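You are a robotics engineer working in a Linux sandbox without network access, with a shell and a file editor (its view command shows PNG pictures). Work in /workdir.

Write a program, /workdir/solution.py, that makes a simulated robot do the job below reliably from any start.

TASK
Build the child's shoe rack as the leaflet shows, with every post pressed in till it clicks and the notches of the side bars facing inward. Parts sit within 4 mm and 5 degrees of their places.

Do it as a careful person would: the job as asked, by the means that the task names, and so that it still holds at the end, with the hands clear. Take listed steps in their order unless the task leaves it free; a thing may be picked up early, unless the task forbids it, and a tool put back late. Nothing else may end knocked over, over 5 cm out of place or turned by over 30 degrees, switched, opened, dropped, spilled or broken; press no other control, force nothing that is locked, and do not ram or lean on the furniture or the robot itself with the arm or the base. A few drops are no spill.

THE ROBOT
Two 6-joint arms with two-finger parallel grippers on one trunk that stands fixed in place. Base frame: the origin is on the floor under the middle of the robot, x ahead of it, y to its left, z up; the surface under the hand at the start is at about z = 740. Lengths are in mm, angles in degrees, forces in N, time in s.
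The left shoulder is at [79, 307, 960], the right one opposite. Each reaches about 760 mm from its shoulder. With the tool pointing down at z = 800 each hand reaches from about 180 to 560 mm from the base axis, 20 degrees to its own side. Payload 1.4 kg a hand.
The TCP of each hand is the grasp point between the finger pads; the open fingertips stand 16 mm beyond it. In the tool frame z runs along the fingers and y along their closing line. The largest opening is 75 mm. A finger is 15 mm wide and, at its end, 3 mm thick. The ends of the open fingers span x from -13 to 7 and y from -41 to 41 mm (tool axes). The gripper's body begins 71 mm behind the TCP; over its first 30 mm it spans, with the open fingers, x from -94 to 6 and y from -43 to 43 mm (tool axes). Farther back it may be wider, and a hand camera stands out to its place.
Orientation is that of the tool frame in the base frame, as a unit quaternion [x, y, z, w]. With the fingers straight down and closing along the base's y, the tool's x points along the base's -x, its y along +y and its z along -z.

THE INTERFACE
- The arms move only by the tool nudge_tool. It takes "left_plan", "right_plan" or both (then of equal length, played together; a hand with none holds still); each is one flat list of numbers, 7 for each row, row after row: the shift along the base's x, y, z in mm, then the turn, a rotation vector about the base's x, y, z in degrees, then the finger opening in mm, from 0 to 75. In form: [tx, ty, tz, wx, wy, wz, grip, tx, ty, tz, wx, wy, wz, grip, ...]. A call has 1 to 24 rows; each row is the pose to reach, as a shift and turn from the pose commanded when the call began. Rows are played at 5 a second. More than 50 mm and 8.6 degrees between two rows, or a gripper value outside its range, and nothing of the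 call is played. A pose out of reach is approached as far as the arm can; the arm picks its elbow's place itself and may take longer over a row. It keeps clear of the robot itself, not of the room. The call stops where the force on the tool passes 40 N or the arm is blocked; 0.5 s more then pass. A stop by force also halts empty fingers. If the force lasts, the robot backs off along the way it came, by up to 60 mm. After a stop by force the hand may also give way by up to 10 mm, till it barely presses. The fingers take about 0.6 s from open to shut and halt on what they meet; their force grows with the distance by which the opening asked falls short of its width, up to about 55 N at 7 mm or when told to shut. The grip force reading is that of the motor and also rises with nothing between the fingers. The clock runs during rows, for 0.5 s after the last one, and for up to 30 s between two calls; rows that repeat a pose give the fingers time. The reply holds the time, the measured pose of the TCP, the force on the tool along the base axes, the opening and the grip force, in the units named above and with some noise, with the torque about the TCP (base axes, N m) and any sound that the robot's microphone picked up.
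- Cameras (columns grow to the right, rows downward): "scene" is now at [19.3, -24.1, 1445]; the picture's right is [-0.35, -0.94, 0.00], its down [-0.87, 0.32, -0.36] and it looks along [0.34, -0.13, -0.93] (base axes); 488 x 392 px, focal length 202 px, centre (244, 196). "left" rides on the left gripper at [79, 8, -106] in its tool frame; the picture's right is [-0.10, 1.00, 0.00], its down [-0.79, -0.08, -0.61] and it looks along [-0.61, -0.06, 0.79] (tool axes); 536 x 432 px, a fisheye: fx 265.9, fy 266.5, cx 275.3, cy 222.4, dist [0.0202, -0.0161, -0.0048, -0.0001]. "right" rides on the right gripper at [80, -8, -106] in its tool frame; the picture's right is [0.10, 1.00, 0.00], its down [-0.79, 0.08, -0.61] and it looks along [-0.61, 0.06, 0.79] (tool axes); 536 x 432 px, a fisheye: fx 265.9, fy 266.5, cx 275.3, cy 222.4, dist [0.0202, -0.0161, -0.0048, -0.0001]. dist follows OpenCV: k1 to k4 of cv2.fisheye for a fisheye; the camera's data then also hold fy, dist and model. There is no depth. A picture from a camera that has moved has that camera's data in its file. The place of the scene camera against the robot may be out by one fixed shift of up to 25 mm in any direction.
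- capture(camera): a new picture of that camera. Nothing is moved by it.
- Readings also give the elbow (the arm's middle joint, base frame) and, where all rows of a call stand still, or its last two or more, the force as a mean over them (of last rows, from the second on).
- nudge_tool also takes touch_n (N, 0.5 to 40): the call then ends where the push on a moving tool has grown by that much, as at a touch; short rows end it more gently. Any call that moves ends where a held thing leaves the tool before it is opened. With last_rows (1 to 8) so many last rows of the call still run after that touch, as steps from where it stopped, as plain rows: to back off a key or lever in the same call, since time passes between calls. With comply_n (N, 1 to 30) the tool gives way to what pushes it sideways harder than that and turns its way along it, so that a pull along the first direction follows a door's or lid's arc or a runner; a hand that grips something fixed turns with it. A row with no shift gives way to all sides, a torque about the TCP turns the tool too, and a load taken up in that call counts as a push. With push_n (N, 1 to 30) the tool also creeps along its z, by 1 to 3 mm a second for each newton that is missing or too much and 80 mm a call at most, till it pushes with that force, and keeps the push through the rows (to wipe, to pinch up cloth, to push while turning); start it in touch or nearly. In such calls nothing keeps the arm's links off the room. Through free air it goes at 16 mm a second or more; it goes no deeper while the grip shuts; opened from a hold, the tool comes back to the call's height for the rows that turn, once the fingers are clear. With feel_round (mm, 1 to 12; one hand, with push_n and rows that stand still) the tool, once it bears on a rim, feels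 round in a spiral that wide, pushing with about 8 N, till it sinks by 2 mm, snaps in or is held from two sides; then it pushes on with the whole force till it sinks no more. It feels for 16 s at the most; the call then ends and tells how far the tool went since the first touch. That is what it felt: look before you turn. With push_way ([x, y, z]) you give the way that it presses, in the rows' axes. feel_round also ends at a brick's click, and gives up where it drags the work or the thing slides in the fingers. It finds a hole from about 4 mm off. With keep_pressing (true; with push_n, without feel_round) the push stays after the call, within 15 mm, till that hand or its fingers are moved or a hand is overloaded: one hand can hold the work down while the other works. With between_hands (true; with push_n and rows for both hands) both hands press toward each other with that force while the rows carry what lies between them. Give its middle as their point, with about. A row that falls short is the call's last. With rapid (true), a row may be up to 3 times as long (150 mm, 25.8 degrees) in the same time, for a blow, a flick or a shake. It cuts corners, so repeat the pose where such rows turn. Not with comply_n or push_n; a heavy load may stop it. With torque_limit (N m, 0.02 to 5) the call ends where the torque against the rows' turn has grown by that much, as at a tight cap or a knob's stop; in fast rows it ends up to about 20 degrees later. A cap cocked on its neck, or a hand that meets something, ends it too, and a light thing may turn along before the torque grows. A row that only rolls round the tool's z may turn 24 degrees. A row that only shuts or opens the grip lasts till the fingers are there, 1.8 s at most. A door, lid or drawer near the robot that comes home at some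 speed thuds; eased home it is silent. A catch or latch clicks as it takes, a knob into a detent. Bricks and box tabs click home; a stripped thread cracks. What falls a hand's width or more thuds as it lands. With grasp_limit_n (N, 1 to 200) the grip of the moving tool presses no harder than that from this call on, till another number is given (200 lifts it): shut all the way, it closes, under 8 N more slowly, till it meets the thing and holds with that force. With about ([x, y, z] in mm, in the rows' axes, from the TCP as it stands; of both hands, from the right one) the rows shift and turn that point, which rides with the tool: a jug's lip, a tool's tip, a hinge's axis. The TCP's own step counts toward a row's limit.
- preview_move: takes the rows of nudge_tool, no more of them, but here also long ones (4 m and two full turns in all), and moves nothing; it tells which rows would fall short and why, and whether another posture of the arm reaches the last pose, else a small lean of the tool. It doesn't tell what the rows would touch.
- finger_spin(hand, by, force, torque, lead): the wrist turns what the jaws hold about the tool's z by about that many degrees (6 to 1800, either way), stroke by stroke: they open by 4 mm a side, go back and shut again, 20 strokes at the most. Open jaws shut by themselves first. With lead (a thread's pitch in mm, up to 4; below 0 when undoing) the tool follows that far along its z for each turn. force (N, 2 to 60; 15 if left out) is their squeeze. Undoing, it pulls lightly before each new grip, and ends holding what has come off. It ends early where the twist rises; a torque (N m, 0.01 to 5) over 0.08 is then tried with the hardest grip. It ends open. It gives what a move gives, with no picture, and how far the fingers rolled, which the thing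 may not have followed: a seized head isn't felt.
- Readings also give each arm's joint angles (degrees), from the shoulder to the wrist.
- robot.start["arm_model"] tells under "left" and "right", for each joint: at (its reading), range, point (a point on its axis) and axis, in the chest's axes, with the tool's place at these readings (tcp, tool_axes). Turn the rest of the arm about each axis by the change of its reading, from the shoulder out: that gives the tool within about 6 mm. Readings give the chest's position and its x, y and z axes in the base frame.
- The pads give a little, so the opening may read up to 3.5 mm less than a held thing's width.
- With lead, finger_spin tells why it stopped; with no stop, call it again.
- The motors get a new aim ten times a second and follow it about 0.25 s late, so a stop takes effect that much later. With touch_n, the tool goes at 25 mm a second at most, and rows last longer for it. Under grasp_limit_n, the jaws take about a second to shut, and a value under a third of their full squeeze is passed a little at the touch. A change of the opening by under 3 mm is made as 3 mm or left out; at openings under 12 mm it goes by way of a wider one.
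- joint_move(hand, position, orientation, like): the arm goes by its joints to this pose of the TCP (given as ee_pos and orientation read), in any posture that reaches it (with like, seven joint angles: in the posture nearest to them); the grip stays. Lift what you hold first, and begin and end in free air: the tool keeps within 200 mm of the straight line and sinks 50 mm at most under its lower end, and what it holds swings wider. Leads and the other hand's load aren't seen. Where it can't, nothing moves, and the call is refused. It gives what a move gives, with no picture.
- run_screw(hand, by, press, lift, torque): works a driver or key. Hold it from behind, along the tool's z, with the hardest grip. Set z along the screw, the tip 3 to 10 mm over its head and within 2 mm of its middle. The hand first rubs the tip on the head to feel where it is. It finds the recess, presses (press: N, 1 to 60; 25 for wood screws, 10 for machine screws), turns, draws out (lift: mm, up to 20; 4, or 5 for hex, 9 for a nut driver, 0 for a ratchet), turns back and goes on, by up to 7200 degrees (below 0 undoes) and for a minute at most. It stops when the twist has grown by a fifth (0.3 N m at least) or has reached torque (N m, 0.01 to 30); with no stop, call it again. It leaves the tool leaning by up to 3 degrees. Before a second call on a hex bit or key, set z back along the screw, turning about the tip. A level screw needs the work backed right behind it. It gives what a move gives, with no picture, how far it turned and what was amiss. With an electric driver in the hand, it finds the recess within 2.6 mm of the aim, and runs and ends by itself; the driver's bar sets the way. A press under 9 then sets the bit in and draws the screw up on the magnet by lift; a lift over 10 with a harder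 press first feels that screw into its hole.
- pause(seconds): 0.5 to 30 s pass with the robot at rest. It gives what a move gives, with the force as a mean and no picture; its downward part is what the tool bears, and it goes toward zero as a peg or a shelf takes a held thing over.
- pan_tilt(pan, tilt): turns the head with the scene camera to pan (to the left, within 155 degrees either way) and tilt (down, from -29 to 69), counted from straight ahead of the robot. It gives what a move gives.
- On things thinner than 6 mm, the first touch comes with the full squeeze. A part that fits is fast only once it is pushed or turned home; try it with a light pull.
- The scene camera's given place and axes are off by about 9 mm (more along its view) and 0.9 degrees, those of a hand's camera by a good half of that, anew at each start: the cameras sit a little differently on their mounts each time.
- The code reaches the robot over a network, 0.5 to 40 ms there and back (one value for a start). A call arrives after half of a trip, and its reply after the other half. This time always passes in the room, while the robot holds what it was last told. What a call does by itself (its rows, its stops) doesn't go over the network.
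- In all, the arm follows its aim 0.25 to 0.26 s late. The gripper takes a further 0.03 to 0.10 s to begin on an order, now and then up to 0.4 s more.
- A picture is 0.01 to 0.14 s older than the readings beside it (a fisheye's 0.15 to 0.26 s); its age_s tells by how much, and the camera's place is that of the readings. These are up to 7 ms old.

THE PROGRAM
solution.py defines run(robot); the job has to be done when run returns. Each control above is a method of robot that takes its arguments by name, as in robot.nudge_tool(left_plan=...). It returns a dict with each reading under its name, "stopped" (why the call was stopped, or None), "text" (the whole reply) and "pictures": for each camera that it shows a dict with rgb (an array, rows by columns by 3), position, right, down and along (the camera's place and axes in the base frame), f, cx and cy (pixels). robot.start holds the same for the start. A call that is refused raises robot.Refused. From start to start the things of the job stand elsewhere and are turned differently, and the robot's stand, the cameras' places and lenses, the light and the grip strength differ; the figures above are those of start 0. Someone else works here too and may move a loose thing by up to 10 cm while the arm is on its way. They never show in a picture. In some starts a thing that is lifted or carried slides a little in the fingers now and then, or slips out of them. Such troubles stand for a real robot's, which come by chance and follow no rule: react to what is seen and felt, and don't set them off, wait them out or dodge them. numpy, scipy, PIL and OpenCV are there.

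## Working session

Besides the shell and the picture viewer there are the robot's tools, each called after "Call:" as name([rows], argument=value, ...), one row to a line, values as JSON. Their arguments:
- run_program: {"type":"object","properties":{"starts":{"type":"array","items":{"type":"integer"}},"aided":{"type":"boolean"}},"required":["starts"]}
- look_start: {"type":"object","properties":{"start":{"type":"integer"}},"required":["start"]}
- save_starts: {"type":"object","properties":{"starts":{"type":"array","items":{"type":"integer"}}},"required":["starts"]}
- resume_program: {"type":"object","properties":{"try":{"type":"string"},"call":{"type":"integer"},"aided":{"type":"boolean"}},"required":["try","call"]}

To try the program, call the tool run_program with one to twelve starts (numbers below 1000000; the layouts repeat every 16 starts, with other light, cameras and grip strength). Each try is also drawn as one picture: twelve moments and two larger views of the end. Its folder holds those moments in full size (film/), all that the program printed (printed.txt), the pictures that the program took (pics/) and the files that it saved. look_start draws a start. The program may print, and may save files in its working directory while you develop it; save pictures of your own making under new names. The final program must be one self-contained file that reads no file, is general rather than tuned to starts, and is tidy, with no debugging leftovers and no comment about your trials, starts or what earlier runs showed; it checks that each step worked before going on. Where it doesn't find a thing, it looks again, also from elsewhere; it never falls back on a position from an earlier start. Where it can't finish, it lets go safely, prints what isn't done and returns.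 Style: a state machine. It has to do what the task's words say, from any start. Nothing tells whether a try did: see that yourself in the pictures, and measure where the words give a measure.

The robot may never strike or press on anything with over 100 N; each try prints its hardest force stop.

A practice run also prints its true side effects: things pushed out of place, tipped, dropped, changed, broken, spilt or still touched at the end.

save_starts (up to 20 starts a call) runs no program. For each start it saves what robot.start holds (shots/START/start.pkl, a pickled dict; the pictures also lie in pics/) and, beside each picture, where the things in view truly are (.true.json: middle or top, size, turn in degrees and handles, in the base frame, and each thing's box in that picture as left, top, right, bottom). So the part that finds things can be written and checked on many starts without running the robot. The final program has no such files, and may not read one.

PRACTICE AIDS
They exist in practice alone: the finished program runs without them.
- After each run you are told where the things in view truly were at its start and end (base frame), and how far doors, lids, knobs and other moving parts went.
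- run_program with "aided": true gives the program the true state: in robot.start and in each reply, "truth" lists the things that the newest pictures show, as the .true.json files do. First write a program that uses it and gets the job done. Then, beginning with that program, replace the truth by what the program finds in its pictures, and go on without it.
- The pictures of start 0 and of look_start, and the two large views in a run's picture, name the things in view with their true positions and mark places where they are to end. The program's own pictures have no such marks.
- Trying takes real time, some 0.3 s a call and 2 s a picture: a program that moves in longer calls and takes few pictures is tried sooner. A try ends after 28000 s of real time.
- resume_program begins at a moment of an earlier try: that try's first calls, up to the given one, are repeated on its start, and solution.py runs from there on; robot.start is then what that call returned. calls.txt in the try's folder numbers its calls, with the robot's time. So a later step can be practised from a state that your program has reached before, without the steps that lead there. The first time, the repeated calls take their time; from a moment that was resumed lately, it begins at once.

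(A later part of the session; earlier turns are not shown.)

Call:
run_program(starts=[1])

```text
start 1: the program crashed; ended at 6 s after 8 calls; force stops 0; side effects: none; picture: runs/019_start1/film.png
truly, at the start (base frame, mm): bottom shelf middle [392.0, 93.0, 753.0], turned -88.0 degrees; middle side bar middle [281.0, 538.0, 760.0], turned 18.0 degrees; middle side bar middle [299.0, 392.0, 760.0], turned 92.0 degrees; rack rail middle [371.0, -144.0, 758.0], turned -1.0 degrees; rack rail middle [370.0, -184.0, 758.0], turned -1.0 degrees; rack rail middle [369.0, -224.0, 758.0], turned -1.0 degrees; top side bar middle [379.0, 509.0, 759.0], turned 178.0 degrees; top side bar middle [320.0, 292.0, 759.0], turned 90.0 degrees; rack rail middle [369.0, -264.0, 758.0], turned -1.0 degrees; rack rail middle [368.0, -304.0, 758.0], turned -1.0 degrees; rack rail middle [368.0, -344.0, 758.0], turned -1.0 degrees; rack post middle [486.0, 472.0, 807.0], turned -102.0 degrees; rack post middle [475.0, 423.0, 807.0], turned -102.0 degrees; rack post middle [465.0, 374.0, 807.0], turned -102.0 degrees; rack post middle [454.0, 325.0, 807.0], turned -102.0 degrees; rack post middle [535.0, 461.0, 807.0], turned -102.0 degrees
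truly, at the end (base frame, mm): bottom shelf middle [392.0, 93.0, 753.0], turned -88.0 degrees; middle side bar middle [281.0, 538.0, 760.0], turned 18.0 degrees; middle side bar middle [299.0, 392.0, 760.0], turned 92.0 degrees; rack rail middle [371.0, -144.0, 758.0], turned -1.0 degrees; rack rail middle [370.0, -184.0, 758.0], turned -1.0 degrees; rack rail middle [369.0, -224.0, 758.0], turned -1.0 degrees; top side bar middle [379.0, 509.0, 759.0], turned 178.0 degrees; top side bar middle [320.0, 292.0, 759.0], turned 90.0 degrees; rack rail middle [369.0, -264.0, 758.0], turned -1.0 degrees; rack rail middle [368.0, -304.0, 758.0], turned -1.0 degrees; rack rail middle [368.0, -344.0, 758.0], turned -1.0 degrees; rack post middle [486.0, 472.0, 807.0], turned -102.0 degrees; rack post middle [475.0, 423.0, 807.0], turned -102.0 degrees; rack post middle [465.0, 374.0, 807.0], turned -102.0 degrees; rack post middle [454.0, 325.0, 807.0], turned -102.0 degrees; rack post middle [535.0, 461.0, 807.0], turned -102.0 degrees
Traceback (most recent call last):
  File "solution.py", line 2411, in run
    print(k, r.get('t'), 'tcp vs nudge', np.array(r['right_ee_pos']) - q0[:3, 3], 'pred', np.array([-d[4]*266-d[0]*1.1, d[3]*266-d[1]*1.1]), 'flow', np.median((c - a)[ok[:, 0] > 0][:, 0], 0))
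                                                  ~^^^^^^^^^^^^^^^^
KeyError: 'right_ee_pos'
```

```bash
cd /workdir; python - <<'E'
s=open('dev/exp_settle.py').read()
s=s.replace("""r.get('t'), 'tcp vs nudge', np.array(r['right_ee_pos']) - q0[:3, 3],""","""p.get('age_s'), 'given', (inv(q0) @ View('right', p).given)[:3, 3],""")
open('dev/exp_settle.py','w').write(s)
E
python build.py solution.py dev/exp_settle.py
```

```text
(no output)
```

Call:
run_program(starts=[1], aided=true)

```text
start 1: the program ran to its end; ended at 27 s after 39 calls; force stops 0; side effects: none; picture: runs/020_start1/film.png
truly, at the start (base frame, mm): bottom shelf middle [392.0, 93.0, 753.0], turned -88.0 degrees; middle side bar middle [281.0, 538.0, 760.0], turned 18.0 degrees; middle side bar middle [299.0, 392.0, 760.0], turned 92.0 degrees; rack rail middle [371.0, -144.0, 758.0], turned -1.0 degrees; rack rail middle [370.0, -184.0, 758.0], turned -1.0 degrees; rack rail middle [369.0, -224.0, 758.0], turned -1.0 degrees; top side bar middle [379.0, 509.0, 759.0], turned 178.0 degrees; top side bar middle [320.0, 292.0, 759.0], turned 90.0 degrees; rack rail middle [369.0, -264.0, 758.0], turned -1.0 degrees; rack rail middle [368.0, -304.0, 758.0], turned -1.0 degrees; rack rail middle [368.0, -344.0, 758.0], turned -1.0 degrees; rack post middle [486.0, 472.0, 807.0], turned -102.0 degrees; rack post middle [475.0, 423.0, 807.0], turned -102.0 degrees; rack post middle [465.0, 374.0, 807.0], turned -102.0 degrees; rack post middle [454.0, 325.0, 807.0], turned -102.0 degrees; rack post middle [535.0, 461.0, 807.0], turned -102.0 degrees
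truly, at the end (base frame, mm): bottom shelf middle [392.0, 93.0, 753.0], turned -88.0 degrees; middle side bar middle [281.0, 538.0, 760.0], turned 18.0 degrees; middle side bar middle [299.0, 392.0, 760.0], turned 92.0 degrees; rack rail middle [371.0, -144.0, 758.0], turned -1.0 degrees; rack rail middle [370.0, -184.0, 758.0], turned -1.0 degrees; rack rail middle [369.0, -224.0, 758.0], turned -1.0 degrees; top side bar middle [379.0, 509.0, 759.0], turned 178.0 degrees; top side bar middle [320.0, 292.0, 759.0], turned 90.0 degrees; rack rail middle [369.0, -264.0, 758.0], turned -1.0 degrees; rack rail middle [368.0, -304.0, 758.0], turned -1.0 degrees; rack rail middle [368.0, -344.0, 758.0], turned -1.0 degrees; rack post middle [486.0, 472.0, 807.0], turned -102.0 degrees; rack post middle [475.0, 423.0, 807.0], turned -102.0 degrees; rack post middle [465.0, 374.0, 807.0], turned -102.0 degrees; rack post middle [454.0, 325.0, 807.0], turned -102.0 degrees; rack post middle [535.0, 461.0, 807.0], turned -102.0 degrees
0 0.202 given [  79.2    -7.88 -106.46] pred [-0.  -0.1] flow [-0.25  0.07]
0 0.198 given [  79.19   -8.02 -106.46] pred [-0.04 -0.14] flow [ 0.04 -0.08]
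0 0.203 given [  79.26   -8.09 -106.48] pred [ 0.   -0.08] flow [-0.   -0.02]
0 0.198 given [  79.28   -8.09 -106.38] pred [-0.  0.] flow [0. 0.]
0 0.195 given [  79.42   -8.1  -106.41] pred [0.03 0.09] flow [-0.    0.11]
1 0.188 given [  79.2    -8.06 -106.29] pred [ 0.1  -0.13] flow [-0.2   0.31]
1 0.194 given [  79.2    -8.06 -106.29] pred [ 0.14 -0.17] flow [0.07 0.01]
1 0.189 given [  79.2    -8.06 -106.29] pred [ 0.13 -0.14] flow [ 0.05 -0.01]
1 0.193 given [  79.28   -7.99 -106.21] pred [-0.  0.] flow [0. 0.]
1 0.19 given [  79.23   -7.92 -106.09] pred [-0.14  0.07] flow [-0.05  0.02]
2 0.193 given [  78.97   -7.87 -106.27] pred [-0.09 -0.13] flow [-0.13  0.63]
2 0.199 given [  78.91   -7.86 -106.11] pred [-0.03 -0.18] flow [-0.01 -0.12]
2 0.194 given [  78.91   -7.86 -106.11] pred [-0.   -0.18] flow [-0.01 -0.09]
2 0.198 given [  79.09   -7.87 -106.11] pred [-0.  0.] flow [0. 0.]
2 0.205 given [  79.21   -7.81 -106.07] pred [-0.01  0.15] flow [-0.05  0.15]
3 0.207 given [  79.21   -7.9  -106.72] pred [ 0.04 -0.04] flow [ 0.88 -1.1 ]
3 0.213 given [  79.21   -7.9  -106.72] pred [-0.08  0.09] flow [-0.19 -0.07]
3 0.208 given [  79.21   -7.9  -106.72] pred [-0.04  0.1 ] flow [-0.12  0.03]
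3 0.212 given [  79.17   -7.9  -106.81] pred [-0.  0.] flow [0. 0.]
3 0.209 given [  79.08   -8.11 -106.89] pred [ 0.33 -0.14] flow [ 0.17 -0.05]
4 0.203 given [  79.28   -7.48 -106.35] pred [-1.25 -0.84] flow [-1.06 -0.7 ]
4 0.199 given [  79.36   -7.64 -106.02] pred [-0.75 -0.1 ] flow [-0.59 -0.42]
4 0.194 given [  79.31   -8.03 -105.84] pred [-0.14 -0.07] flow [-0.08 -0.09]
4 0.198 given [  79.34   -8.12 -105.86] pred [-0.  0.] flow [0. 0.]
4 0.195 given [  79.53   -8.12 -105.64] pred [0.15 0.63] flow [0.29 0.5 ]
```

```bash
cd /workdir; sed -n 44,60p runs/018_start1/trace.txt | cut -c1-220; ls runs/018_start1 runs/018_start1/snaps | head -40; grep -n "^6[0-3]\b" runs/018_start1/calls.txt | cut -c1-300; ls runs/018_start1/film
```

```text
    look #54 left 0.2s known 21 po1:91/81 po3:94/54 po4:89/61 po7:92/53 po5:97/76 po8:92/71 po6:96/82 po9:98/58 po10:100/30 sh0:83/115 | shelf [ 0.  -3.1 -0.4]; post [ 3.8 -3.2  0.4]
      #55 t=83 left 9 rows [449.7 326.6 842.7] F [-0.1 -0.2  1.7] w 35.6 
      #56 t=84 left 2 rows [450.3 327.2 842.9] F [-0.3 -0.6  2.7] w 14.8 
      #57 t=86 left 6 rows [449.7 326.9 899.4] F [ 0.4 -1.2 -3.4] w 14.8 
#57 carry: lower far left post 
#57 fit: lower far left post ('left', 0.3, array([457.6, 245.1, 844.1]), array([ 0.5,  0.1, -0.9]))
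      #59 t=88 left 11 rows [457.6 250.  885.7] F [ 0.8 -0.1  2.5] w 14.8 
    look #60 left 0.3s known 21 po1:88/74 po3:88/67 po7:85/82 po4:92/50 po8:95/82 po5:89/47 po9:92/53 po6:98/49 po10:97/37 sh0:96/96 to13:100/19 to14:96/23 | shelf [-1.  -3.9 -0.4]; post [ 3.3 -4.2  0.2]
       misfit [ -4.   -0.5 -43.6] unsure 1.13
      #62 t=93 right 17 rows [403.7 101.2 831.1] F [-6.9 -2.6  0.2] w 75.0 the right forearm leant on something, up to 5 N
    look #63 right 0.3s known 21 sh0:91/190 po1:94/64 mi12:96/125 to14:87/82 to13:99/98 mi11:100/17 po3:78/37 po7:95/43 po10:92/39 po6:90/42 | shelf [-1.4 -5.3 -0.5]; post [ 1.6 -5.4  0.2]
       misfit [ -2.4  -1.  -43.8] unsure 0.46
      #64 t=96 left 8 rows [456.9 250.2 863.8] F [ 0.9 -1.2  1.5] w 14.8 
       hovered [  0.3   0.2 -22.4]
    look #65 right 0.3s known 21 sh0:87/187 po1:92/61 mi12:97/125 to14:90/82 to13:96/98 po3:100/34 po7:93/43 po10:97/38 po6:93/42 mi11:100/18 | shelf [-1.3 -5.6 -0.5]; post [ 1.1 -6.2  0.2]
       misfit [  1.2   0.2 -21.9] unsure 0.59
      #66 t=98 left 8 rows [458.1 251.  865.5] F [ 0.6 -1.2  2.1] w 14.8 
runs/018_start1:
calls.txt
film
film.png
over
pics
printed.txt
snaps
solution.py
trace.txt

runs/018_start1/snaps:
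look008.pkl
look011.pkl
look014.pkl
look017.pkl
look020.pkl
look023.pkl
look025.pkl
look028.pkl
look031.pkl
look034.pkl
look038.pkl
look041.pkl
look048.pkl
look054.pkl
look060.pkl
look063.pkl
look065.pkl
look077.pkl
look088.pkl
look091.pkl
look093.pkl
look097.pkl
look102.pkl
look109.pkl
look112.pkl
look115.pkl
look119.pkl
look122.pkl
60:60 88.4 s capture
61:61 89.1 s preview_move
62:62 93.0 s nudge_tool
63:63 93.0 s capture
00_0s.png
01_36s.png
02_64s.png
03_102s.png
04_150s.png
05_209s.png
06_262s.png
07_366s.png
08_505s.png
09_661s.png
10_734s.png
11_837s.png
```

```bash
cd /workdir/dev; cat > t56.py <<'E'
from common import *
j0=snap(18,60); j=snap(18,63); b=j.belief; r=j.room
q0=j0.belief.angles('right'); q1=b.angles('right'); print(q0/DEG,q1/DEG)
for k in np.linspace(0,1,11):
    q=q0+k*(q1-q0); balls,room=arm_balls(b.kin['right'],q,75)
    d=r.distance(balls); o=b.arm('left'); 
    print(round(k,1),'links',d[-13:-6],'hand',d[:-13].min(),'other',ball_gaps(balls[-13:],o), 'wrist',balls[-12,:3],'elbow',balls[-7,:3])
print(b.kin['right'].limits/DEG)
E
python t56.py; python t34.py 18 63 65
```

```text
[-14.31  12.88  98.14  65.59  56.24 -83.56] [ 37.85  65.06  47.56  67.21  39.96 -89.45]
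0.0 links [45. 45. 45. 45. 45. 45. 45.] hand 41.506505363006625 other 486.51612910253664 wrist [ 378.76 -381.28 1185.64] elbow [ 136.34 -319.43 1217.59]
0.1 links [45. 45. 45. 45. 45. 45. 45.] hand 45.0 other 480.94939267921313 wrist [ 407.61 -355.6  1178.52] elbow [ 160.66 -316.06 1211.17]
0.2 links [45. 45. 45. 45. 45. 45. 45.] hand 45.0 other 470.6710949187802 wrist [ 433.57 -325.27 1169.33] elbow [ 184.14 -308.35 1202.67]
0.3 links [45. 45. 45. 45. 45. 45. 45.] hand 45.0 other 433.4816846842476 wrist [ 455.83 -290.69 1158.12] elbow [ 205.99 -296.52 1192.16]
0.4 links [45. 45. 45. 45. 45. 45. 45.] hand 45.0 other 393.47585084695635 wrist [ 473.69 -252.4  1144.99] elbow [ 225.51 -280.9  1179.73]
0.5 links [41. 45. 45. 45. 45. 45. 45.] hand 45.0 other 351.1074108424954 wrist [ 486.5  -211.05 1130.04] elbow [ 242.04 -261.98 1165.48]
0.6 links [35.09 45.   45.   45.   45.   45.   45.  ] hand 45.0 other 307.0060433471493 wrist [ 493.75 -167.41 1113.4 ] elbow [ 255.02 -240.32 1149.53]
0.7 links [35.43 45.   45.   45.   45.   45.   45.  ] hand 45.0 other 262.07071928713526 wrist [ 495.04 -122.34 1095.18] elbow [ 264.02 -216.61 1132.01]
0.8 links [42.27 45.   45.   45.   45.   45.   45.  ] hand 44.29123915353148 other 217.64342311328124 wrist [ 490.13  -76.75 1075.54] elbow [ 268.73 -191.59 1113.07]
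0.9 links [45. 45. 45. 45. 45. 45. 45.] hand 45.0 other 172.6435346931156 wrist [ 478.92  -31.6  1054.63] elbow [ 268.97 -166.04 1092.86]
1.0 links [45. 45. 45. 45. 45. 45. 45.] hand 45.0 other 123.06846325841394 wrist [ 461.47   12.14 1032.63] elbow [ 264.7  -140.76 1071.55]
[[-148.  173.]
 [ -88.  118.]
 [   2.  175.]
 [ -88.   88.]
 [   2.  178.]
 [-118.  118.]]
63 21 sh0:91/190 po1:94/64 mi12:96/125 to14:87/82 to13:99/98 mi11:100/17 po3:78/37 po7:95/43 po10:92/39 po6:90/42
65 21 sh0:87/187 po1:92/61 mi12:97/125 to14:90/82 to13:96/98 po3:100/34 po7:93/43 po10:97/38 po6:93/42 mi11:100/18
```

View /workdir/runs/018_start1/film/03_102s.png

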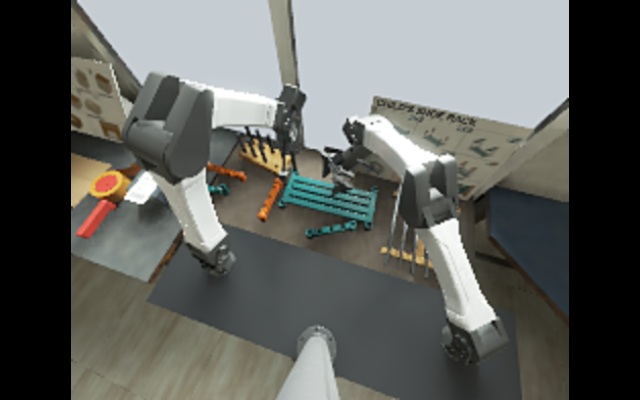

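```bash
cd /workdir/dev; cat > t57.py <<'E'
from common import *
c=[]
for run in (16,17,18):
    folder=glob.glob(f'/workdir/runs/{run:03d}_*')[0]
    for n in sorted(int(f[-7:-4]) for f in glob.glob(folder+'/snaps/look*.pkl')):
        try: j=load_obj(f'{folder}/snaps/look{n:03d}.pkl')
        except Exception as e: continue
        b=j.belief; h,p=picture(folder,n); o=OTHER[h]
        balls=moved_balls(inv(b.camera(h)),b.arm(o))[-13:]; v=View(h,p); u=v.pixels(balls[0,:3])
        if 60<u[0]<470 and 40<u[1]<260 and balls[0,2]>0: c.append((norm(balls[0,:3]),run,n,folder))
c.sort(); print(c[:12]); ims=[]
for d,run,n,folder in c[:12:3]:
    j=load_obj(f'{folder}/snaps/look{n:03d}.pkl'); b=j.belief; h,p=picture(folder,n); v=View(h,p)
    img=cv2.resize(np.ascontiguousarray(p['rgb'][:,:,::-1]),None,fx=1.4,fy=1.4)
    for x,y,z,r in moved_balls(inv(b.camera(h)),b.arm(OTHER[h]))[-16-4:-8]:
        ring=apply(aligned(UP,unit([x,y,z])),RING*r)+[x,y,z]; cv2.polylines(img,[(v.pixels(ring)*1.4).astype(np.int32)],True,(255,0,255),1)
    ims.append(img)
if ims: mont(ims,'/workdir/v/a.png',2,1)
k=b.kin['right']; print(k.points-k.wrist,k.axes,k.tcp)
E
python t57.py
```

```text
[(np.float64(423.8291486804177), 16, 81, '/workdir/runs/016_start4')]
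[[-335.89 -121.91 -209.07]
 [-317.09 -115.11 -168.17]
 [-238.09  -86.41   82.13]
 [  -1.09   -0.41   74.03]
 [  37.11   13.49    0.63]
 [   0.71   -0.31  -35.27]] [[ 0.    0.    1.  ]
 [-0.34  0.94  0.  ]
 [-0.34  0.94  0.  ]
 [-0.34  0.94  0.  ]
 [-0.94 -0.34 -0.02]
 [ 0.02 -0.01 -1.  ]] [[  -1.     -0.01    0.02  355.3 ]
 [  -0.01    1.     -0.01 -180.1 ]
 [  -0.02   -0.01   -1.    960.8 ]
 [   0.      0.      0.      1.  ]]
```

View /workdir/v/a.png

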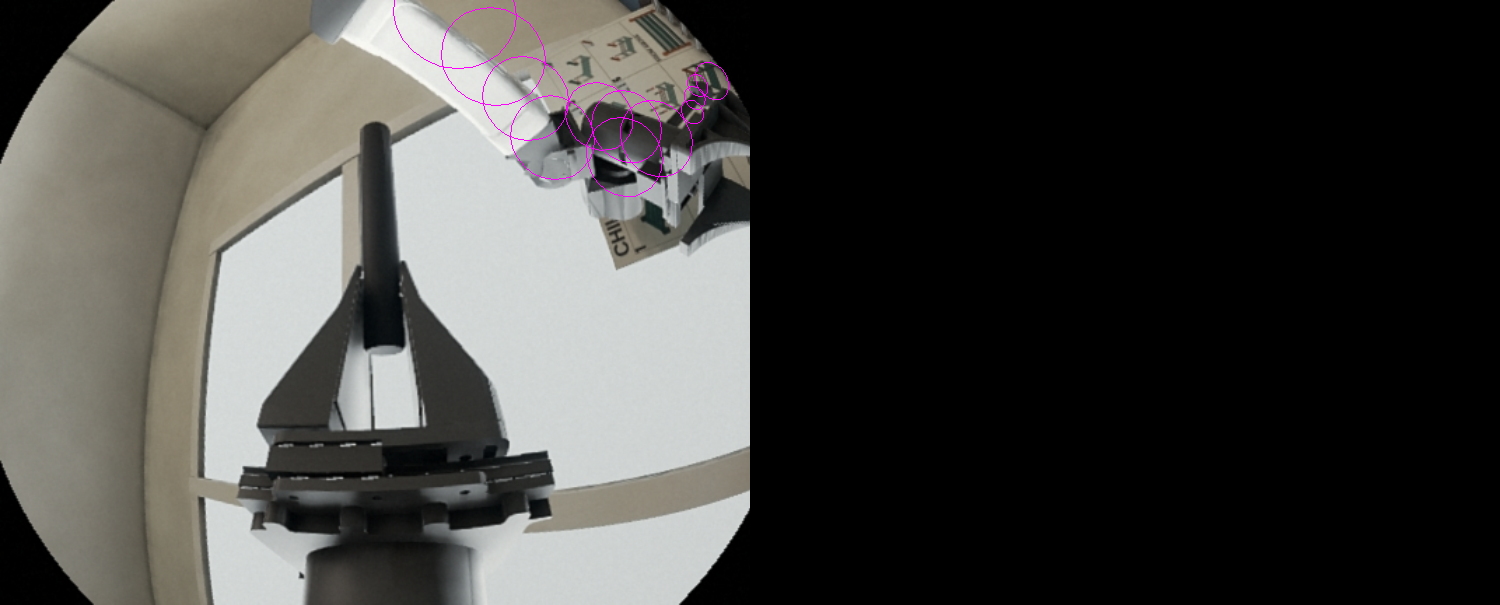

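```bash
cd /workdir/dev; cat > t58.py <<'E'
from common import *
j=snap(18,65); b=j.belief; print(j.room.window,j.room.leaflet_end, b.of(HOLDER)[0].pose[:3,3])
p=json.load(open('/workdir/shots/1/pics/000_scene.json')); v=View('scene',dict(p,rgb=np.zeros((392,488,3))))
img=cv2.imread('/workdir/runs/018_start1/film/03_102s.png'); s=400/392; x0=(640-488*s)/2
img=cv2.resize(img,None,fx=3,fy=3,interpolation=cv2.INTER_CUBIC)
for x,y,z,r in moved_balls(inv(v.given),b.arm('right'))[-20:-6]:
    ring=apply(aligned(UP,unit([x,y,z])),RING*r)+[x,y,z]; cv2.polylines(img,[((v.pixels(ring)*s+[x0,0])*3).astype(np.int32)],True,(255,0,255),1)
for z in (740,1000,1100,1200):
    L=np.array([[j.room.window,y,z] for y in (-500,500)]); u=((v.pixels(apply(inv(v.given),L))*s+[x0,0])*3).astype(int); cv2.line(img,tuple(u[0]),tuple(u[1]),(0,255,255),1)
cv2.imwrite('/workdir/v/b.png',img[0:750,700:1750])
E
python t58.py
```

```text
610.4087768369949 27.563274722710503 [ 361.35 -246.35  740.33]
```

View /workdir/v/b.png

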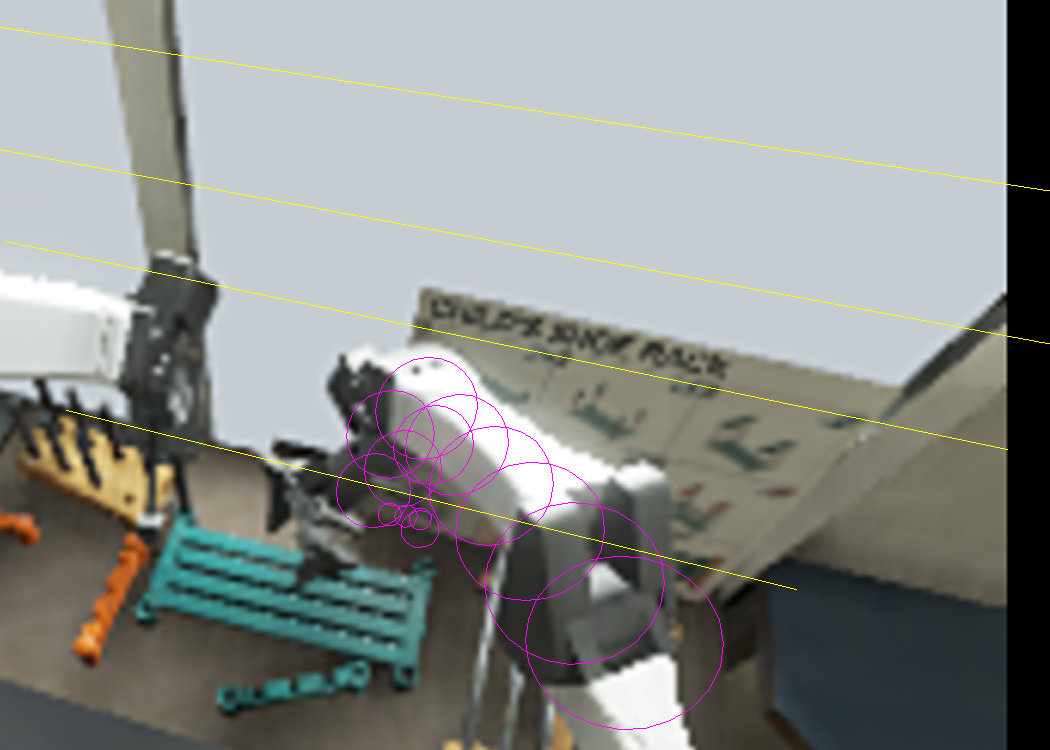

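```bash
cd /workdir; cat dev/ed.py; cat dev/fake.py; cat dev/fk.sh dev/fs.sh; grep -n "rail_end\|\.lookout\|look_at(" src/*.py dev/*.py | cut -c1-150
```

```text
def sub(path,*pairs):
    path='/workdir/'+path; s=open(path).read()
    for a,b in zip(pairs[::2],pairs[1::2]):
        if isinstance(a,tuple):
            i=s.index(a[0]); j=s.index(a[1],i); s=s[:i]+b+s[j:]
        else:
            assert s.count(a)==1,(s.count(a),a); s=s.replace(a,b)
    open(path,'w').write(s)
from common import *
import traceback
LAY=pickle.load(open('/workdir/dev/layouts.pkl','rb'))
class Fake:
    class Refused(Exception): pass
    def __init__(s,n):
        s.start=pickle.load(open(f'/workdir/shots/{n}/start.pkl','rb')); s.k={h:Kinematics(s.start,h) for h in HANDS}
        s.q={h:np.array(s.start[h+'_joint angles'])[JOINTS]*DEG for h in HANDS}; s.cmd={h:s.k[h].forward(s.q[h]) for h in HANDS}; s.w={h:75. for h in HANDS}; s.calls=s.pics=s.rows=0; s.pressing=False; s.worst=(99,); s.rng=np.random.default_rng(n)
    def preview_move(s,**kw): return {'text':'every row is in reach'}
    def capture(s,camera): s.pics+=1; return {'pictures':s.start['pictures']}
    def nudge_tool(s,**kw):
        (k,plan),=kw.items(); h=k[:-5]; rows=np.reshape(plan,(-1,7)); s.calls+=1; s.rows+=len(rows); kin=s.k[h]; arm=s.job.arms[h]; last=s.cmd[h]; b=s.job.belief
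        assert len(rows)<=24 and np.isfinite(rows).all()
        noise=s.rng.normal(0,.35,3)
        for r in rows:
            T=pose(expm(r[3:6]*DEG)@s.cmd[h][:3,:3],s.cmd[h][:3,3]+r[:3]+noise); d=between(last,T); last=T
            assert norm(d[:3])<50 and norm(d[3:])<8.6*DEG,d
            a=kin.inverse(T)
            if kin.margin(a)<-0.5 and (np.isnan(a).any() or np.minimum(a-kin.limits[:,0],kin.limits[:,1]-a).min()<0): print('   ROW OUT OF REACH',s.job.state,h,a/DEG); a=np.nan_to_num(a,nan=0)+np.isnan(a)*s.q[h]
            f=Arm.FRICTION+np.eye(6)[1]*.085*DEG*abs(kin.weight_torque(s.q[h])[1]); a=a-(arm.rest(s.q[h])-arm.middle-s.q[h])
            if not s.pressing: s.q[h]=np.clip(s.q[h],a-f,a+f)
            if s.job.room.low is not None and not s.pressing:
                m=s.job.move; ig=[m.part] if m and not m.part.hand==h else []
                c=s.job.room.clearance(h,s.q[h]+b.joint_error(h,s.q[h],arm.sides),s.w[h],None,ig)
                if c<s.worst[0]: s.worst=(round(float(c)),s.job.state,s.job.seat.name,h)
        s.cmd[h]=last; g=rows[-1,6]
        if g>0: s.w[h]=g
        elif s.w[h]>28:
            p=s.job.move.part; y=np.abs(s.k[h].forward(s.q[h])[:3,1]@b.where(p)[:3,:3]); s.w[h]=(p.kind.width if p.kind.round or y[0]>y[2] else 25)-3
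        r={'text':'','stopped':None}
        for h in HANDS:
            T=s.k[h].forward(s.q[h]); q=np.zeros(7); q[JOINTS]=s.q[h]/DEG
            r.update({h+'_joint angles':q,h+'_ee_pos':T[:3,3],h+'_orientation':Rotation.from_matrix(T[:3,:3]).as_quat(),h+'_grip_width':s.w[h]})
        return r
def run(n,flip=0,verbose=False,prepare=None):
    L=LAY[n]; rb=Fake(n); job=rb.job=Job(rb); b=job.belief; t0=time.time(); log=[]
    def discover(view,depths):
        if b.shelf.pose is None: b.put(b.shelf,L['shelf'],spread(1,.1))
        elif b.things[1].pose is None:
            for t,k in zip(b.things[1:3],('block','holder')):
                b.put(t,L[k],spread(1,.1)); kind,slots,d=STORES[t.kind]
                for p,x in zip(b.of(kind),slots[::-1]): b.put(p,t.pose@x,d,t)
            for p,x in zip(b.of(RAIL)[::-1],L['loose rails']): b.put(p,x,spread(1,.1))
            for kind,k in((MIDDLE_BAR,'middle'),(TOP_BAR,'top')):
                for i,(p,x) in enumerate(zip(b.of(kind),L[k])): b.put(p,x@turn('z',180*(flip>>i&1)),spread(1,.1))
            if prepare: prepare(job)
    def follow(view,t):
        X=inv(b.camera(view.name))@b.where(t); P,o=job.sight.outline(view,t.kind,X,job.sight.surroundings(view.name,thing=t))
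        if len(P)<12: return
        uv,nn,mv=view.linearise(X,P,o); J=(nn[:,None]@mv)[:,0]; H=J.T@J*4*min(1,80/len(J)); H=np.linalg.inv(np.eye(6)+H@(spread([.9,.9,.3],.15) if t.kind is RAIL else spread(.2,.15)))@H
        b.observe_thing(view.name,t,Fit(X,H,np.zeros(6),1,len(P))); t.seen+=1
    job.sight.discover=discover; job.sight.follow=follow; job.sight.back_of_table=lambda v:L['wall'][[0,2]]; job.sight.find_fingers=lambda h,v:True
    for a in job.arms.values():
        def press(q,p,f,a=a): rb.pressing=True; Arm.press(a,q,p,f); a.clicks+=1
        def relax(q,a=a): Arm.relax(a,q); rb.pressing=False
        a.press,a.relax=press,relax
    for name in 'survey choose search pick carry hand_over set_down fit secure press inspect recover finish'.split():
        def wrap(name=name,f=getattr(job,name)):
            job.state=name; t=time.time(); m=job.move
            if name in('pick','hand_over','set_down','fit'): log.append((m.part.kind.name[0].upper() if name=='pick' else '')+name[0]+m.hand[0]+('%.0f'%m.cost if name in('pick','fit') else ''))
            r=f()
            if verbose: print('  ',job.seat.name,name,'%.1fs'%(time.time()-t),rb.calls,rb.pics,job.move and (job.move.hand,round(job.move.cost,1),job.move.tool[:3,3],job.move.tool[:3,2]))
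            return r
        setattr(job,name,wrap)
    try: job.run()
    except Exception: traceback.print_exc()
    print(f'L{n}',f'{time.time()-t0:.0f}s calls',rb.calls,'pics',rb.pics,'rows',rb.rows,'worst',rb.worst,' '.join(log),flush=True)
    return job
if __name__=='__main__':
    for a in sys.argv[2:]: run(int(a),int(sys.argv[1][0]),'v' in sys.argv[1])
#!/bin/bash
# fk.sh flip  (background, both cores)
export OMP_NUM_THREADS=1
python fake.py $1 0 1 2 3 4 5 6 7 > f0.txt 2>&1 & sleep 2; python fake.py $1 8 9 10 11 12 13 14 15 > f1.txt 2>&1; wait; ./fs.sh
cat /workdir/dev/f0.txt /workdir/dev/f1.txt | uniq -c | sed -e 's/Not done: \([^,]*\),.*/Not done: \1/' -e 's/Ppl[0-4] fl[0-4] //g' -e 's/Ppr[0-4] fr[0-4] //g' -e 's/Rpr[0-4] fr[0-4] //g' | grep -v "is built"
src/d_sight.py:114:    def rail_end(self, X, rim, reach):
src/d_sight.py:234:                    shift = view.rail_end(X, points[end], min(leeway, 25)) if end.sum() > 2 else np.nan
src/h_job.py:141:    def look_at(self, hand, points, distance, **wishes):
src/h_job.py:142:        T = self.planner.lookout(hand, points, distance, **wishes)
src/h_job.py:155:        view = self.look_at(hand, points, 330, unlike=self.zones[zone])
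src/h_job.py:193:        return self.look_at(hand, points, 210, across=across, **wishes)
src/h_job.py:530:            self.look_at(hand, apply(belief.shelf.pose, points), 300, across=belief.shelf.pose[:3, 1])
dev/e4.py:28:    def rail_end(self, X, rim, reach):
dev/e4.py:77:                    shift = view.rail_end(X, points[end], min(leeway, 25)) if end.sum() > 2 else np.nan
dev/e5.py:20:        return self.look_at(hand, points, 210, across=across, **wishes)
dev/e6.py:34:        return self.look_at(hand, points, 210, across=across, **wishes)
dev/lib.py:816:    def rail_end(self, X, rim, reach):
dev/lib.py:936:                    shift = view.rail_end(X, points[end], min(leeway, 25)) if end.sum() > 2 else np.nan
dev/lib.py:1948:    def look_at(self, hand, points, distance, **wishes):
dev/lib.py:1949:        T = self.planner.lookout(hand, points, distance, **wishes)
dev/lib.py:1962:        view = self.look_at(hand, points, 330, unlike=self.zones[zone])
dev/lib.py:2000:        return self.look_at(hand, points, 210, across=across, **wishes)
dev/lib.py:2337:            self.look_at(hand, apply(belief.shelf.pose, points), 300, across=belief.shelf.pose[:3, 1])
```

```bash
cd /workdir; cp -r src /tmp/src_018; cd dev; cat > e10.py <<'E'
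from ed import sub
sub('src/b_shapes.py',
'LINK_BALLS, UPPER_ARM = 13, 7','LINK_BALLS, UPPER_ARM = 14, 7',
'''    points, _ = kin.joint_lines(q)
    shoulder, elbow, wrist, yaw = (points[..., i, :] for i in (1, 2, 3, 4))
    centres = [yaw] + [wrist''','''    points, axes = kin.joint_lines(q)
    shoulder, elbow, wrist, yaw = (points[..., i, :] for i in (1, 2, 3, 4))
    centres = [yaw, yaw - 35 * axes[..., 4, :]] + [wrist''',
'np.array([42, 42, 40,','np.array([42, 38, 44, 40,')
sub('src/d_sight.py',
('    def rail_end(','class Fit:'),'''    def rod_end(self, X, rim, colour, reach):
        """How far along its z a rod's end is from this rim; NaN if it isn't clear within so many pixels.

        Whatever the rod mirrors, it looks alike all along; so the first sharp change on the way out is its end.
        """
        way, bevel = np.sign(rim[0, 2]) * UP, BEVEL * (colour == "silver")
        mm = 1 / norm(np.diff(self.pixels(apply(X, [rim[0], rim[0] + way])), axis=0))[0]
        steps = np.arange(-reach - 10, reach + 3, 0.25)
        lines = apply(X, rim[:, None] + (mm * steps[:, None] - bevel) * way)
        change = gaussian_filter1d(stand_out(sample(self.rgb, self.pixels(lines)), colour), 3, axis=1, order=1)
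        change = np.mean(np.tanh(16 * (norm(change) if colour == "silver" else -change)), 0)
        sharp = (change >= maximum_filter(change, 9)) & (change > max(0.2, 0.5 * change.max()))
        first = steps[np.argmax(sharp)]
        clear = sharp.any() and abs(first) <= reach and mm < 2 and self.shows(lines).mean() > 0.9
        return first * mm * way[2] if clear else np.nan


''',
'''    def fit(self, view, kind, start, doubt, surroundings):
        """The pose near start at which the outline meets the picture's edges; None if too little of it is in view.

        A seventh unknown is how much wider the thing looks than it is. The glint along the top of a rail is passed over.
        """
''','''    def fit(self, view, kind, start, doubt, surroundings, ends=True):
        """The pose near start at which the outline meets the picture's edges; None if too little of it is in view.

        A seventh unknown is how much wider the thing looks than it is. The glint along the top of a rail is passed over.
        A rod's ends are sought apart from its sides, but for a post's end whose face mirrors the light into the camera.
        """
''',
'''            rim = soft & (np.abs(points[:, 2]) >= RAIL.length / 2)
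            trust = 4 * min(1, 80 / len(uv)) * ~(soft & ~rim & (out @ (view.given @ X)[2, :3] > 0.6))
''','''            rim = kind.round & (np.abs(points[:, 2]) >= kind.length / 2)
            trust = 4 * min(1, 80 / len(uv)) * ~np.where(rim, not ends, soft & (out @ (view.given @ X)[2, :3] > 0.6))
            rim &= soft | (np.sign(points[:, 2]) * inv(X)[2, 3] < kind.length / 2)
''',
'view.rail_end(X, points[end], min(leeway, 25))','view.rod_end(X, points[end], kind.colour, min(leeway, 25))',
'''        """Refines a known thing's pose, and counts whether it was seen or missed. A hand sees its own rail too poorly."""
        belief = self.belief
        if thing.kind is RAIL and thing.hand == view.name:
            return None
''','''        """Refines a known thing's pose, and counts whether it was seen or missed.

        A hand sees its own rail, and the ends of its own post, too poorly.
        """
        belief, own = self.belief, thing.hand == view.name
        if thing.kind is RAIL and own:
            return None
''',
'fit = self.fit(view, thing.kind, X, doubt, self.surroundings(view.name, thing=thing))\n        if fit and fit.share > 0.5:',
'fit = self.fit(view, thing.kind, X, doubt, self.surroundings(view.name, thing=thing), not own)\n        if fit and fit.share > 0.5:')
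E
python e10.py; cat > t59.py <<'E'
from common import *
# held posts seen by the watcher, with a loosened axial position and a planted error
for run in map(int,sys.argv[1:]):
    folder=glob.glob(f'/workdir/runs/{run:03d}_*')[0]
    for n in sorted(int(f[-7:-4]) for f in glob.glob(folder+'/snaps/look*.pkl')):
        j=load_obj(f'{folder}/snaps/look{n:03d}.pkl'); h,p=picture(folder,n); part=j.belief.held(OTHER[h])
        if not part or part.kind is not POST or j.move.action!='fit': continue
        out=[]
        for plant in (0,-9,9):
            j=load_obj(f'{folder}/snaps/look{n:03d}.pkl'); b=j.belief; part=b.held(OTHER[h]); p0=part.pose.copy()
            up=np.sign(b.where(part)[2,2]); part.pose=part.pose@at(0,0,plant*up)
            b.loosen(part,at(*b.where(part)[:3,3]),spread([0,0,5],0)); v=j.sight.view(h,p); F=j.sight.follow_all(v,[b.shelf,part]); f=F[part]
            out.append('%5.1f (%.1f) %s'%((inv(p0)@part.pose)[2,3]*up,j.unsure(part,[2]),f and '%d/%d'%(100*f.share,f.count)))
        foot=feet(POST,b.where(part))[0]; ray=b.camera(h)[:3,3]-foot
        print(run,n,'gap %.0f'%(-j.misfit(part,b.shelf.pose@j.seat.pose)[0,2]-18),'elev %.0f dist %.0f'%(np.arcsin(unit(ray)[2])/DEG,norm(ray)),' | '.join(out))
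E
python t59.py 18 16 15 14
```

```text
18 63 gap 26 elev 7 dist 255   0.4 (0.4) 76/38 |   0.4 (0.4) 78/38 |   0.7 (0.4) 84/39
18 65 gap 14 elev 10 dist 255   1.0 (5.0) 97/34 |  -7.9 (5.0) 97/39 |  10.0 (5.0) 100/34
18 91 gap 24 elev 8 dist 249  -6.2 (0.4) 73/38 |  -6.3 (0.4) 73/38 |  -6.0 (0.4) 73/38
18 93 gap 17 elev 9 dist 252  -0.4 (5.0) 72/22 |  -9.7 (5.0) 65/29 |   9.0 (5.1) 47/19
18 102 gap 8 elev 11 dist 254  -5.8 (0.4) 78/55 |  -8.7 (5.1) 76/51 |  -5.4 (0.4) 80/55
18 112 gap 12 elev 10 dist 247   0.1 (5.2) 72/40 |  -9.2 (5.2) 80/47 |   7.3 (5.2) 73/57
18 122 gap 15 elev 7 dist 244  -5.0 (2.4) 100/68 |  -6.6 (2.4) 100/68 |  -3.4 (2.4) 100/68
18 125 gap 11 elev 17 dist 302  -0.8 (1.8) 93/32 |  -8.4 (5.0) 88/35 |   0.5 (1.8) 93/32
18 132 gap 23 elev 12 dist 240  -1.4 (0.7) 100/51 |  -1.8 (0.7) 100/51 |  -1.3 (0.7) 100/51
18 135 gap 23 elev 13 dist 236  -0.2 (1.3) 95/71 |  -0.8 (1.3) 95/71 |   0.6 (1.3) 95/71
18 138 gap 24 elev 7 dist 215   0.2 (0.5) 58/51 |   0.1 (0.5) 57/52 |   0.4 (0.5) 63/49
18 142 gap 14 elev 9 dist 228  -1.0 (5.0) 90/43 | -10.2 (5.0) 85/49 |   9.6 (5.0) 83/43
18 189 gap 22 elev 13 dist 262  -2.2 (1.7) 96/32 |  -3.5 (1.6) 96/32 |  -1.1 (1.6) 96/32
18 195 gap 24 elev 13 dist 243  -0.3 (0.4) 100/48 |  -0.3 (0.4) 100/48 |  -0.3 (0.4) 100/48
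18 198 gap 12 elev 15 dist 249   0.1 (5.0) 98/60 |  -9.2 (5.0) 95/63 |   8.5 (5.0) 96/62
18 216 gap 37 elev 8 dist 271   0.0 (5.2) None |  -9.0 (5.2) 37/51 |   9.0 (5.2) 0/12
18 219 gap 38 elev 20 dist 294   0.0 (5.2) 0/20 |  -9.0 (5.2) 8/36 |   9.0 (5.2) 15/26
18 222 gap 26 elev 11 dist 284   0.5 (0.5) 100/66 |   0.4 (0.5) 100/66 |   0.6 (0.5) 100/66
18 224 gap 17 elev 13 dist 288   1.6 (5.0) 100/61 |  -7.1 (5.0) 97/68 |  10.6 (5.0) 98/64
18 230 gap 13 elev 14 dist 286   0.9 (5.1) 96/59 |  -7.7 (5.1) 93/63 |  10.0 (5.1) 95/63
18 251 gap 23 elev 29 dist 270  -2.9 (0.5) 90/71 | -10.2 (5.0) 85/71 |  -2.7 (0.5) 90/71
18 253 gap 14 elev 31 dist 275   0.4 (5.0) 88/63 |  -8.3 (5.0) 85/70 |   9.2 (5.0) 86/59
16 38 gap 20 elev 13 dist 286   0.9 (0.4) 81/69 |   0.6 (0.4) 82/69 |   1.0 (0.4) 81/69
16 47 gap 14 elev 14 dist 287   0.1 (5.1) 75/65 |  -9.1 (5.1) 76/71 |   8.9 (5.1) 73/67
16 57 gap 14 elev 14 dist 286   0.1 (5.1) 69/63 |  -8.8 (5.1) 72/70 |   9.1 (5.1) 73/69
16 100 gap 24 elev 2 dist 284  -0.8 (0.4) 97/46 |  -0.9 (0.4) 97/46 |  -0.9 (0.4) 97/46
16 103 gap 6 elev 6 dist 290  -0.1 (0.4) 83/65 |  -8.8 (5.0) 77/67 |   0.0 (0.4) 83/65
16 136 gap 26 elev 9 dist 260   0.7 (0.4) 92/50 |   0.6 (0.4) 94/50 |   0.9 (0.4) 88/50
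16 143 gap 15 elev 12 dist 263   0.8 (5.0) 88/60 |  -8.4 (5.0) 90/65 |   9.8 (5.0) 85/60
16 172 gap 19 elev 9 dist 226  -5.3 (0.4) 100/54 |  -5.3 (0.4) 100/54 |  -5.1 (0.4) 100/54
16 175 gap 11 elev 11 dist 227   0.4 (5.0) 100/44 |  -8.5 (5.0) 100/48 |   9.1 (5.0) 100/46
15 40 gap 20 elev 9 dist 289   0.7 (0.4) 74/70 |   0.4 (0.4) 74/70 |   0.8 (0.4) 74/70
15 43 gap 14 elev 10 dist 291   0.2 (5.1) 71/64 |  -8.8 (5.1) 75/70 |   9.1 (5.1) 73/64
15 90 gap 26 elev 14 dist 250  -1.3 (0.4) 85/70 |  -1.5 (0.4) 85/70 |  -1.2 (0.4) 85/70
15 95 gap 15 elev 16 dist 251   0.6 (4.9) 89/65 |  -8.6 (4.9) 87/72 |   9.6 (4.9) 87/66
15 120 gap 22 elev 9 dist 235   0.0 (0.4) 83/73 |  -0.0 (0.4) 83/73 |   0.1 (0.4) 83/73
15 125 gap 13 elev 12 dist 234  -0.6 (4.9) 88/68 |  -9.8 (4.9) 84/72 |   8.5 (4.9) 88/67
15 158 gap 21 elev 35 dist 290  -1.6 (0.6) 83/61 | -11.8 (4.9) 80/63 |  -1.7 (0.6) 83/61
15 167 gap 15 elev 36 dist 296  -0.5 (5.1) 98/51 |  -9.4 (5.1) 98/58 |   8.5 (5.1) 95/46
15 178 gap 23 elev 24 dist 296  -1.2 (0.5) 100/68 |  -1.3 (0.5) 100/69 |  -1.1 (0.5) 100/68
15 181 gap 12 elev 26 dist 300  -0.4 (5.1) 96/62 |  -9.3 (5.1) 98/65 |   8.7 (5.1) 96/54
14 36 gap 23 elev 13 dist 239  -0.6 (0.4) 71/45 |  -0.7 (0.4) 75/45 |  -0.5 (0.4) 71/45
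14 39 gap 17 elev 15 dist 243   0.8 (5.0) 77/53 |  -8.3 (5.0) 77/61 |   9.8 (5.0) 78/55
```

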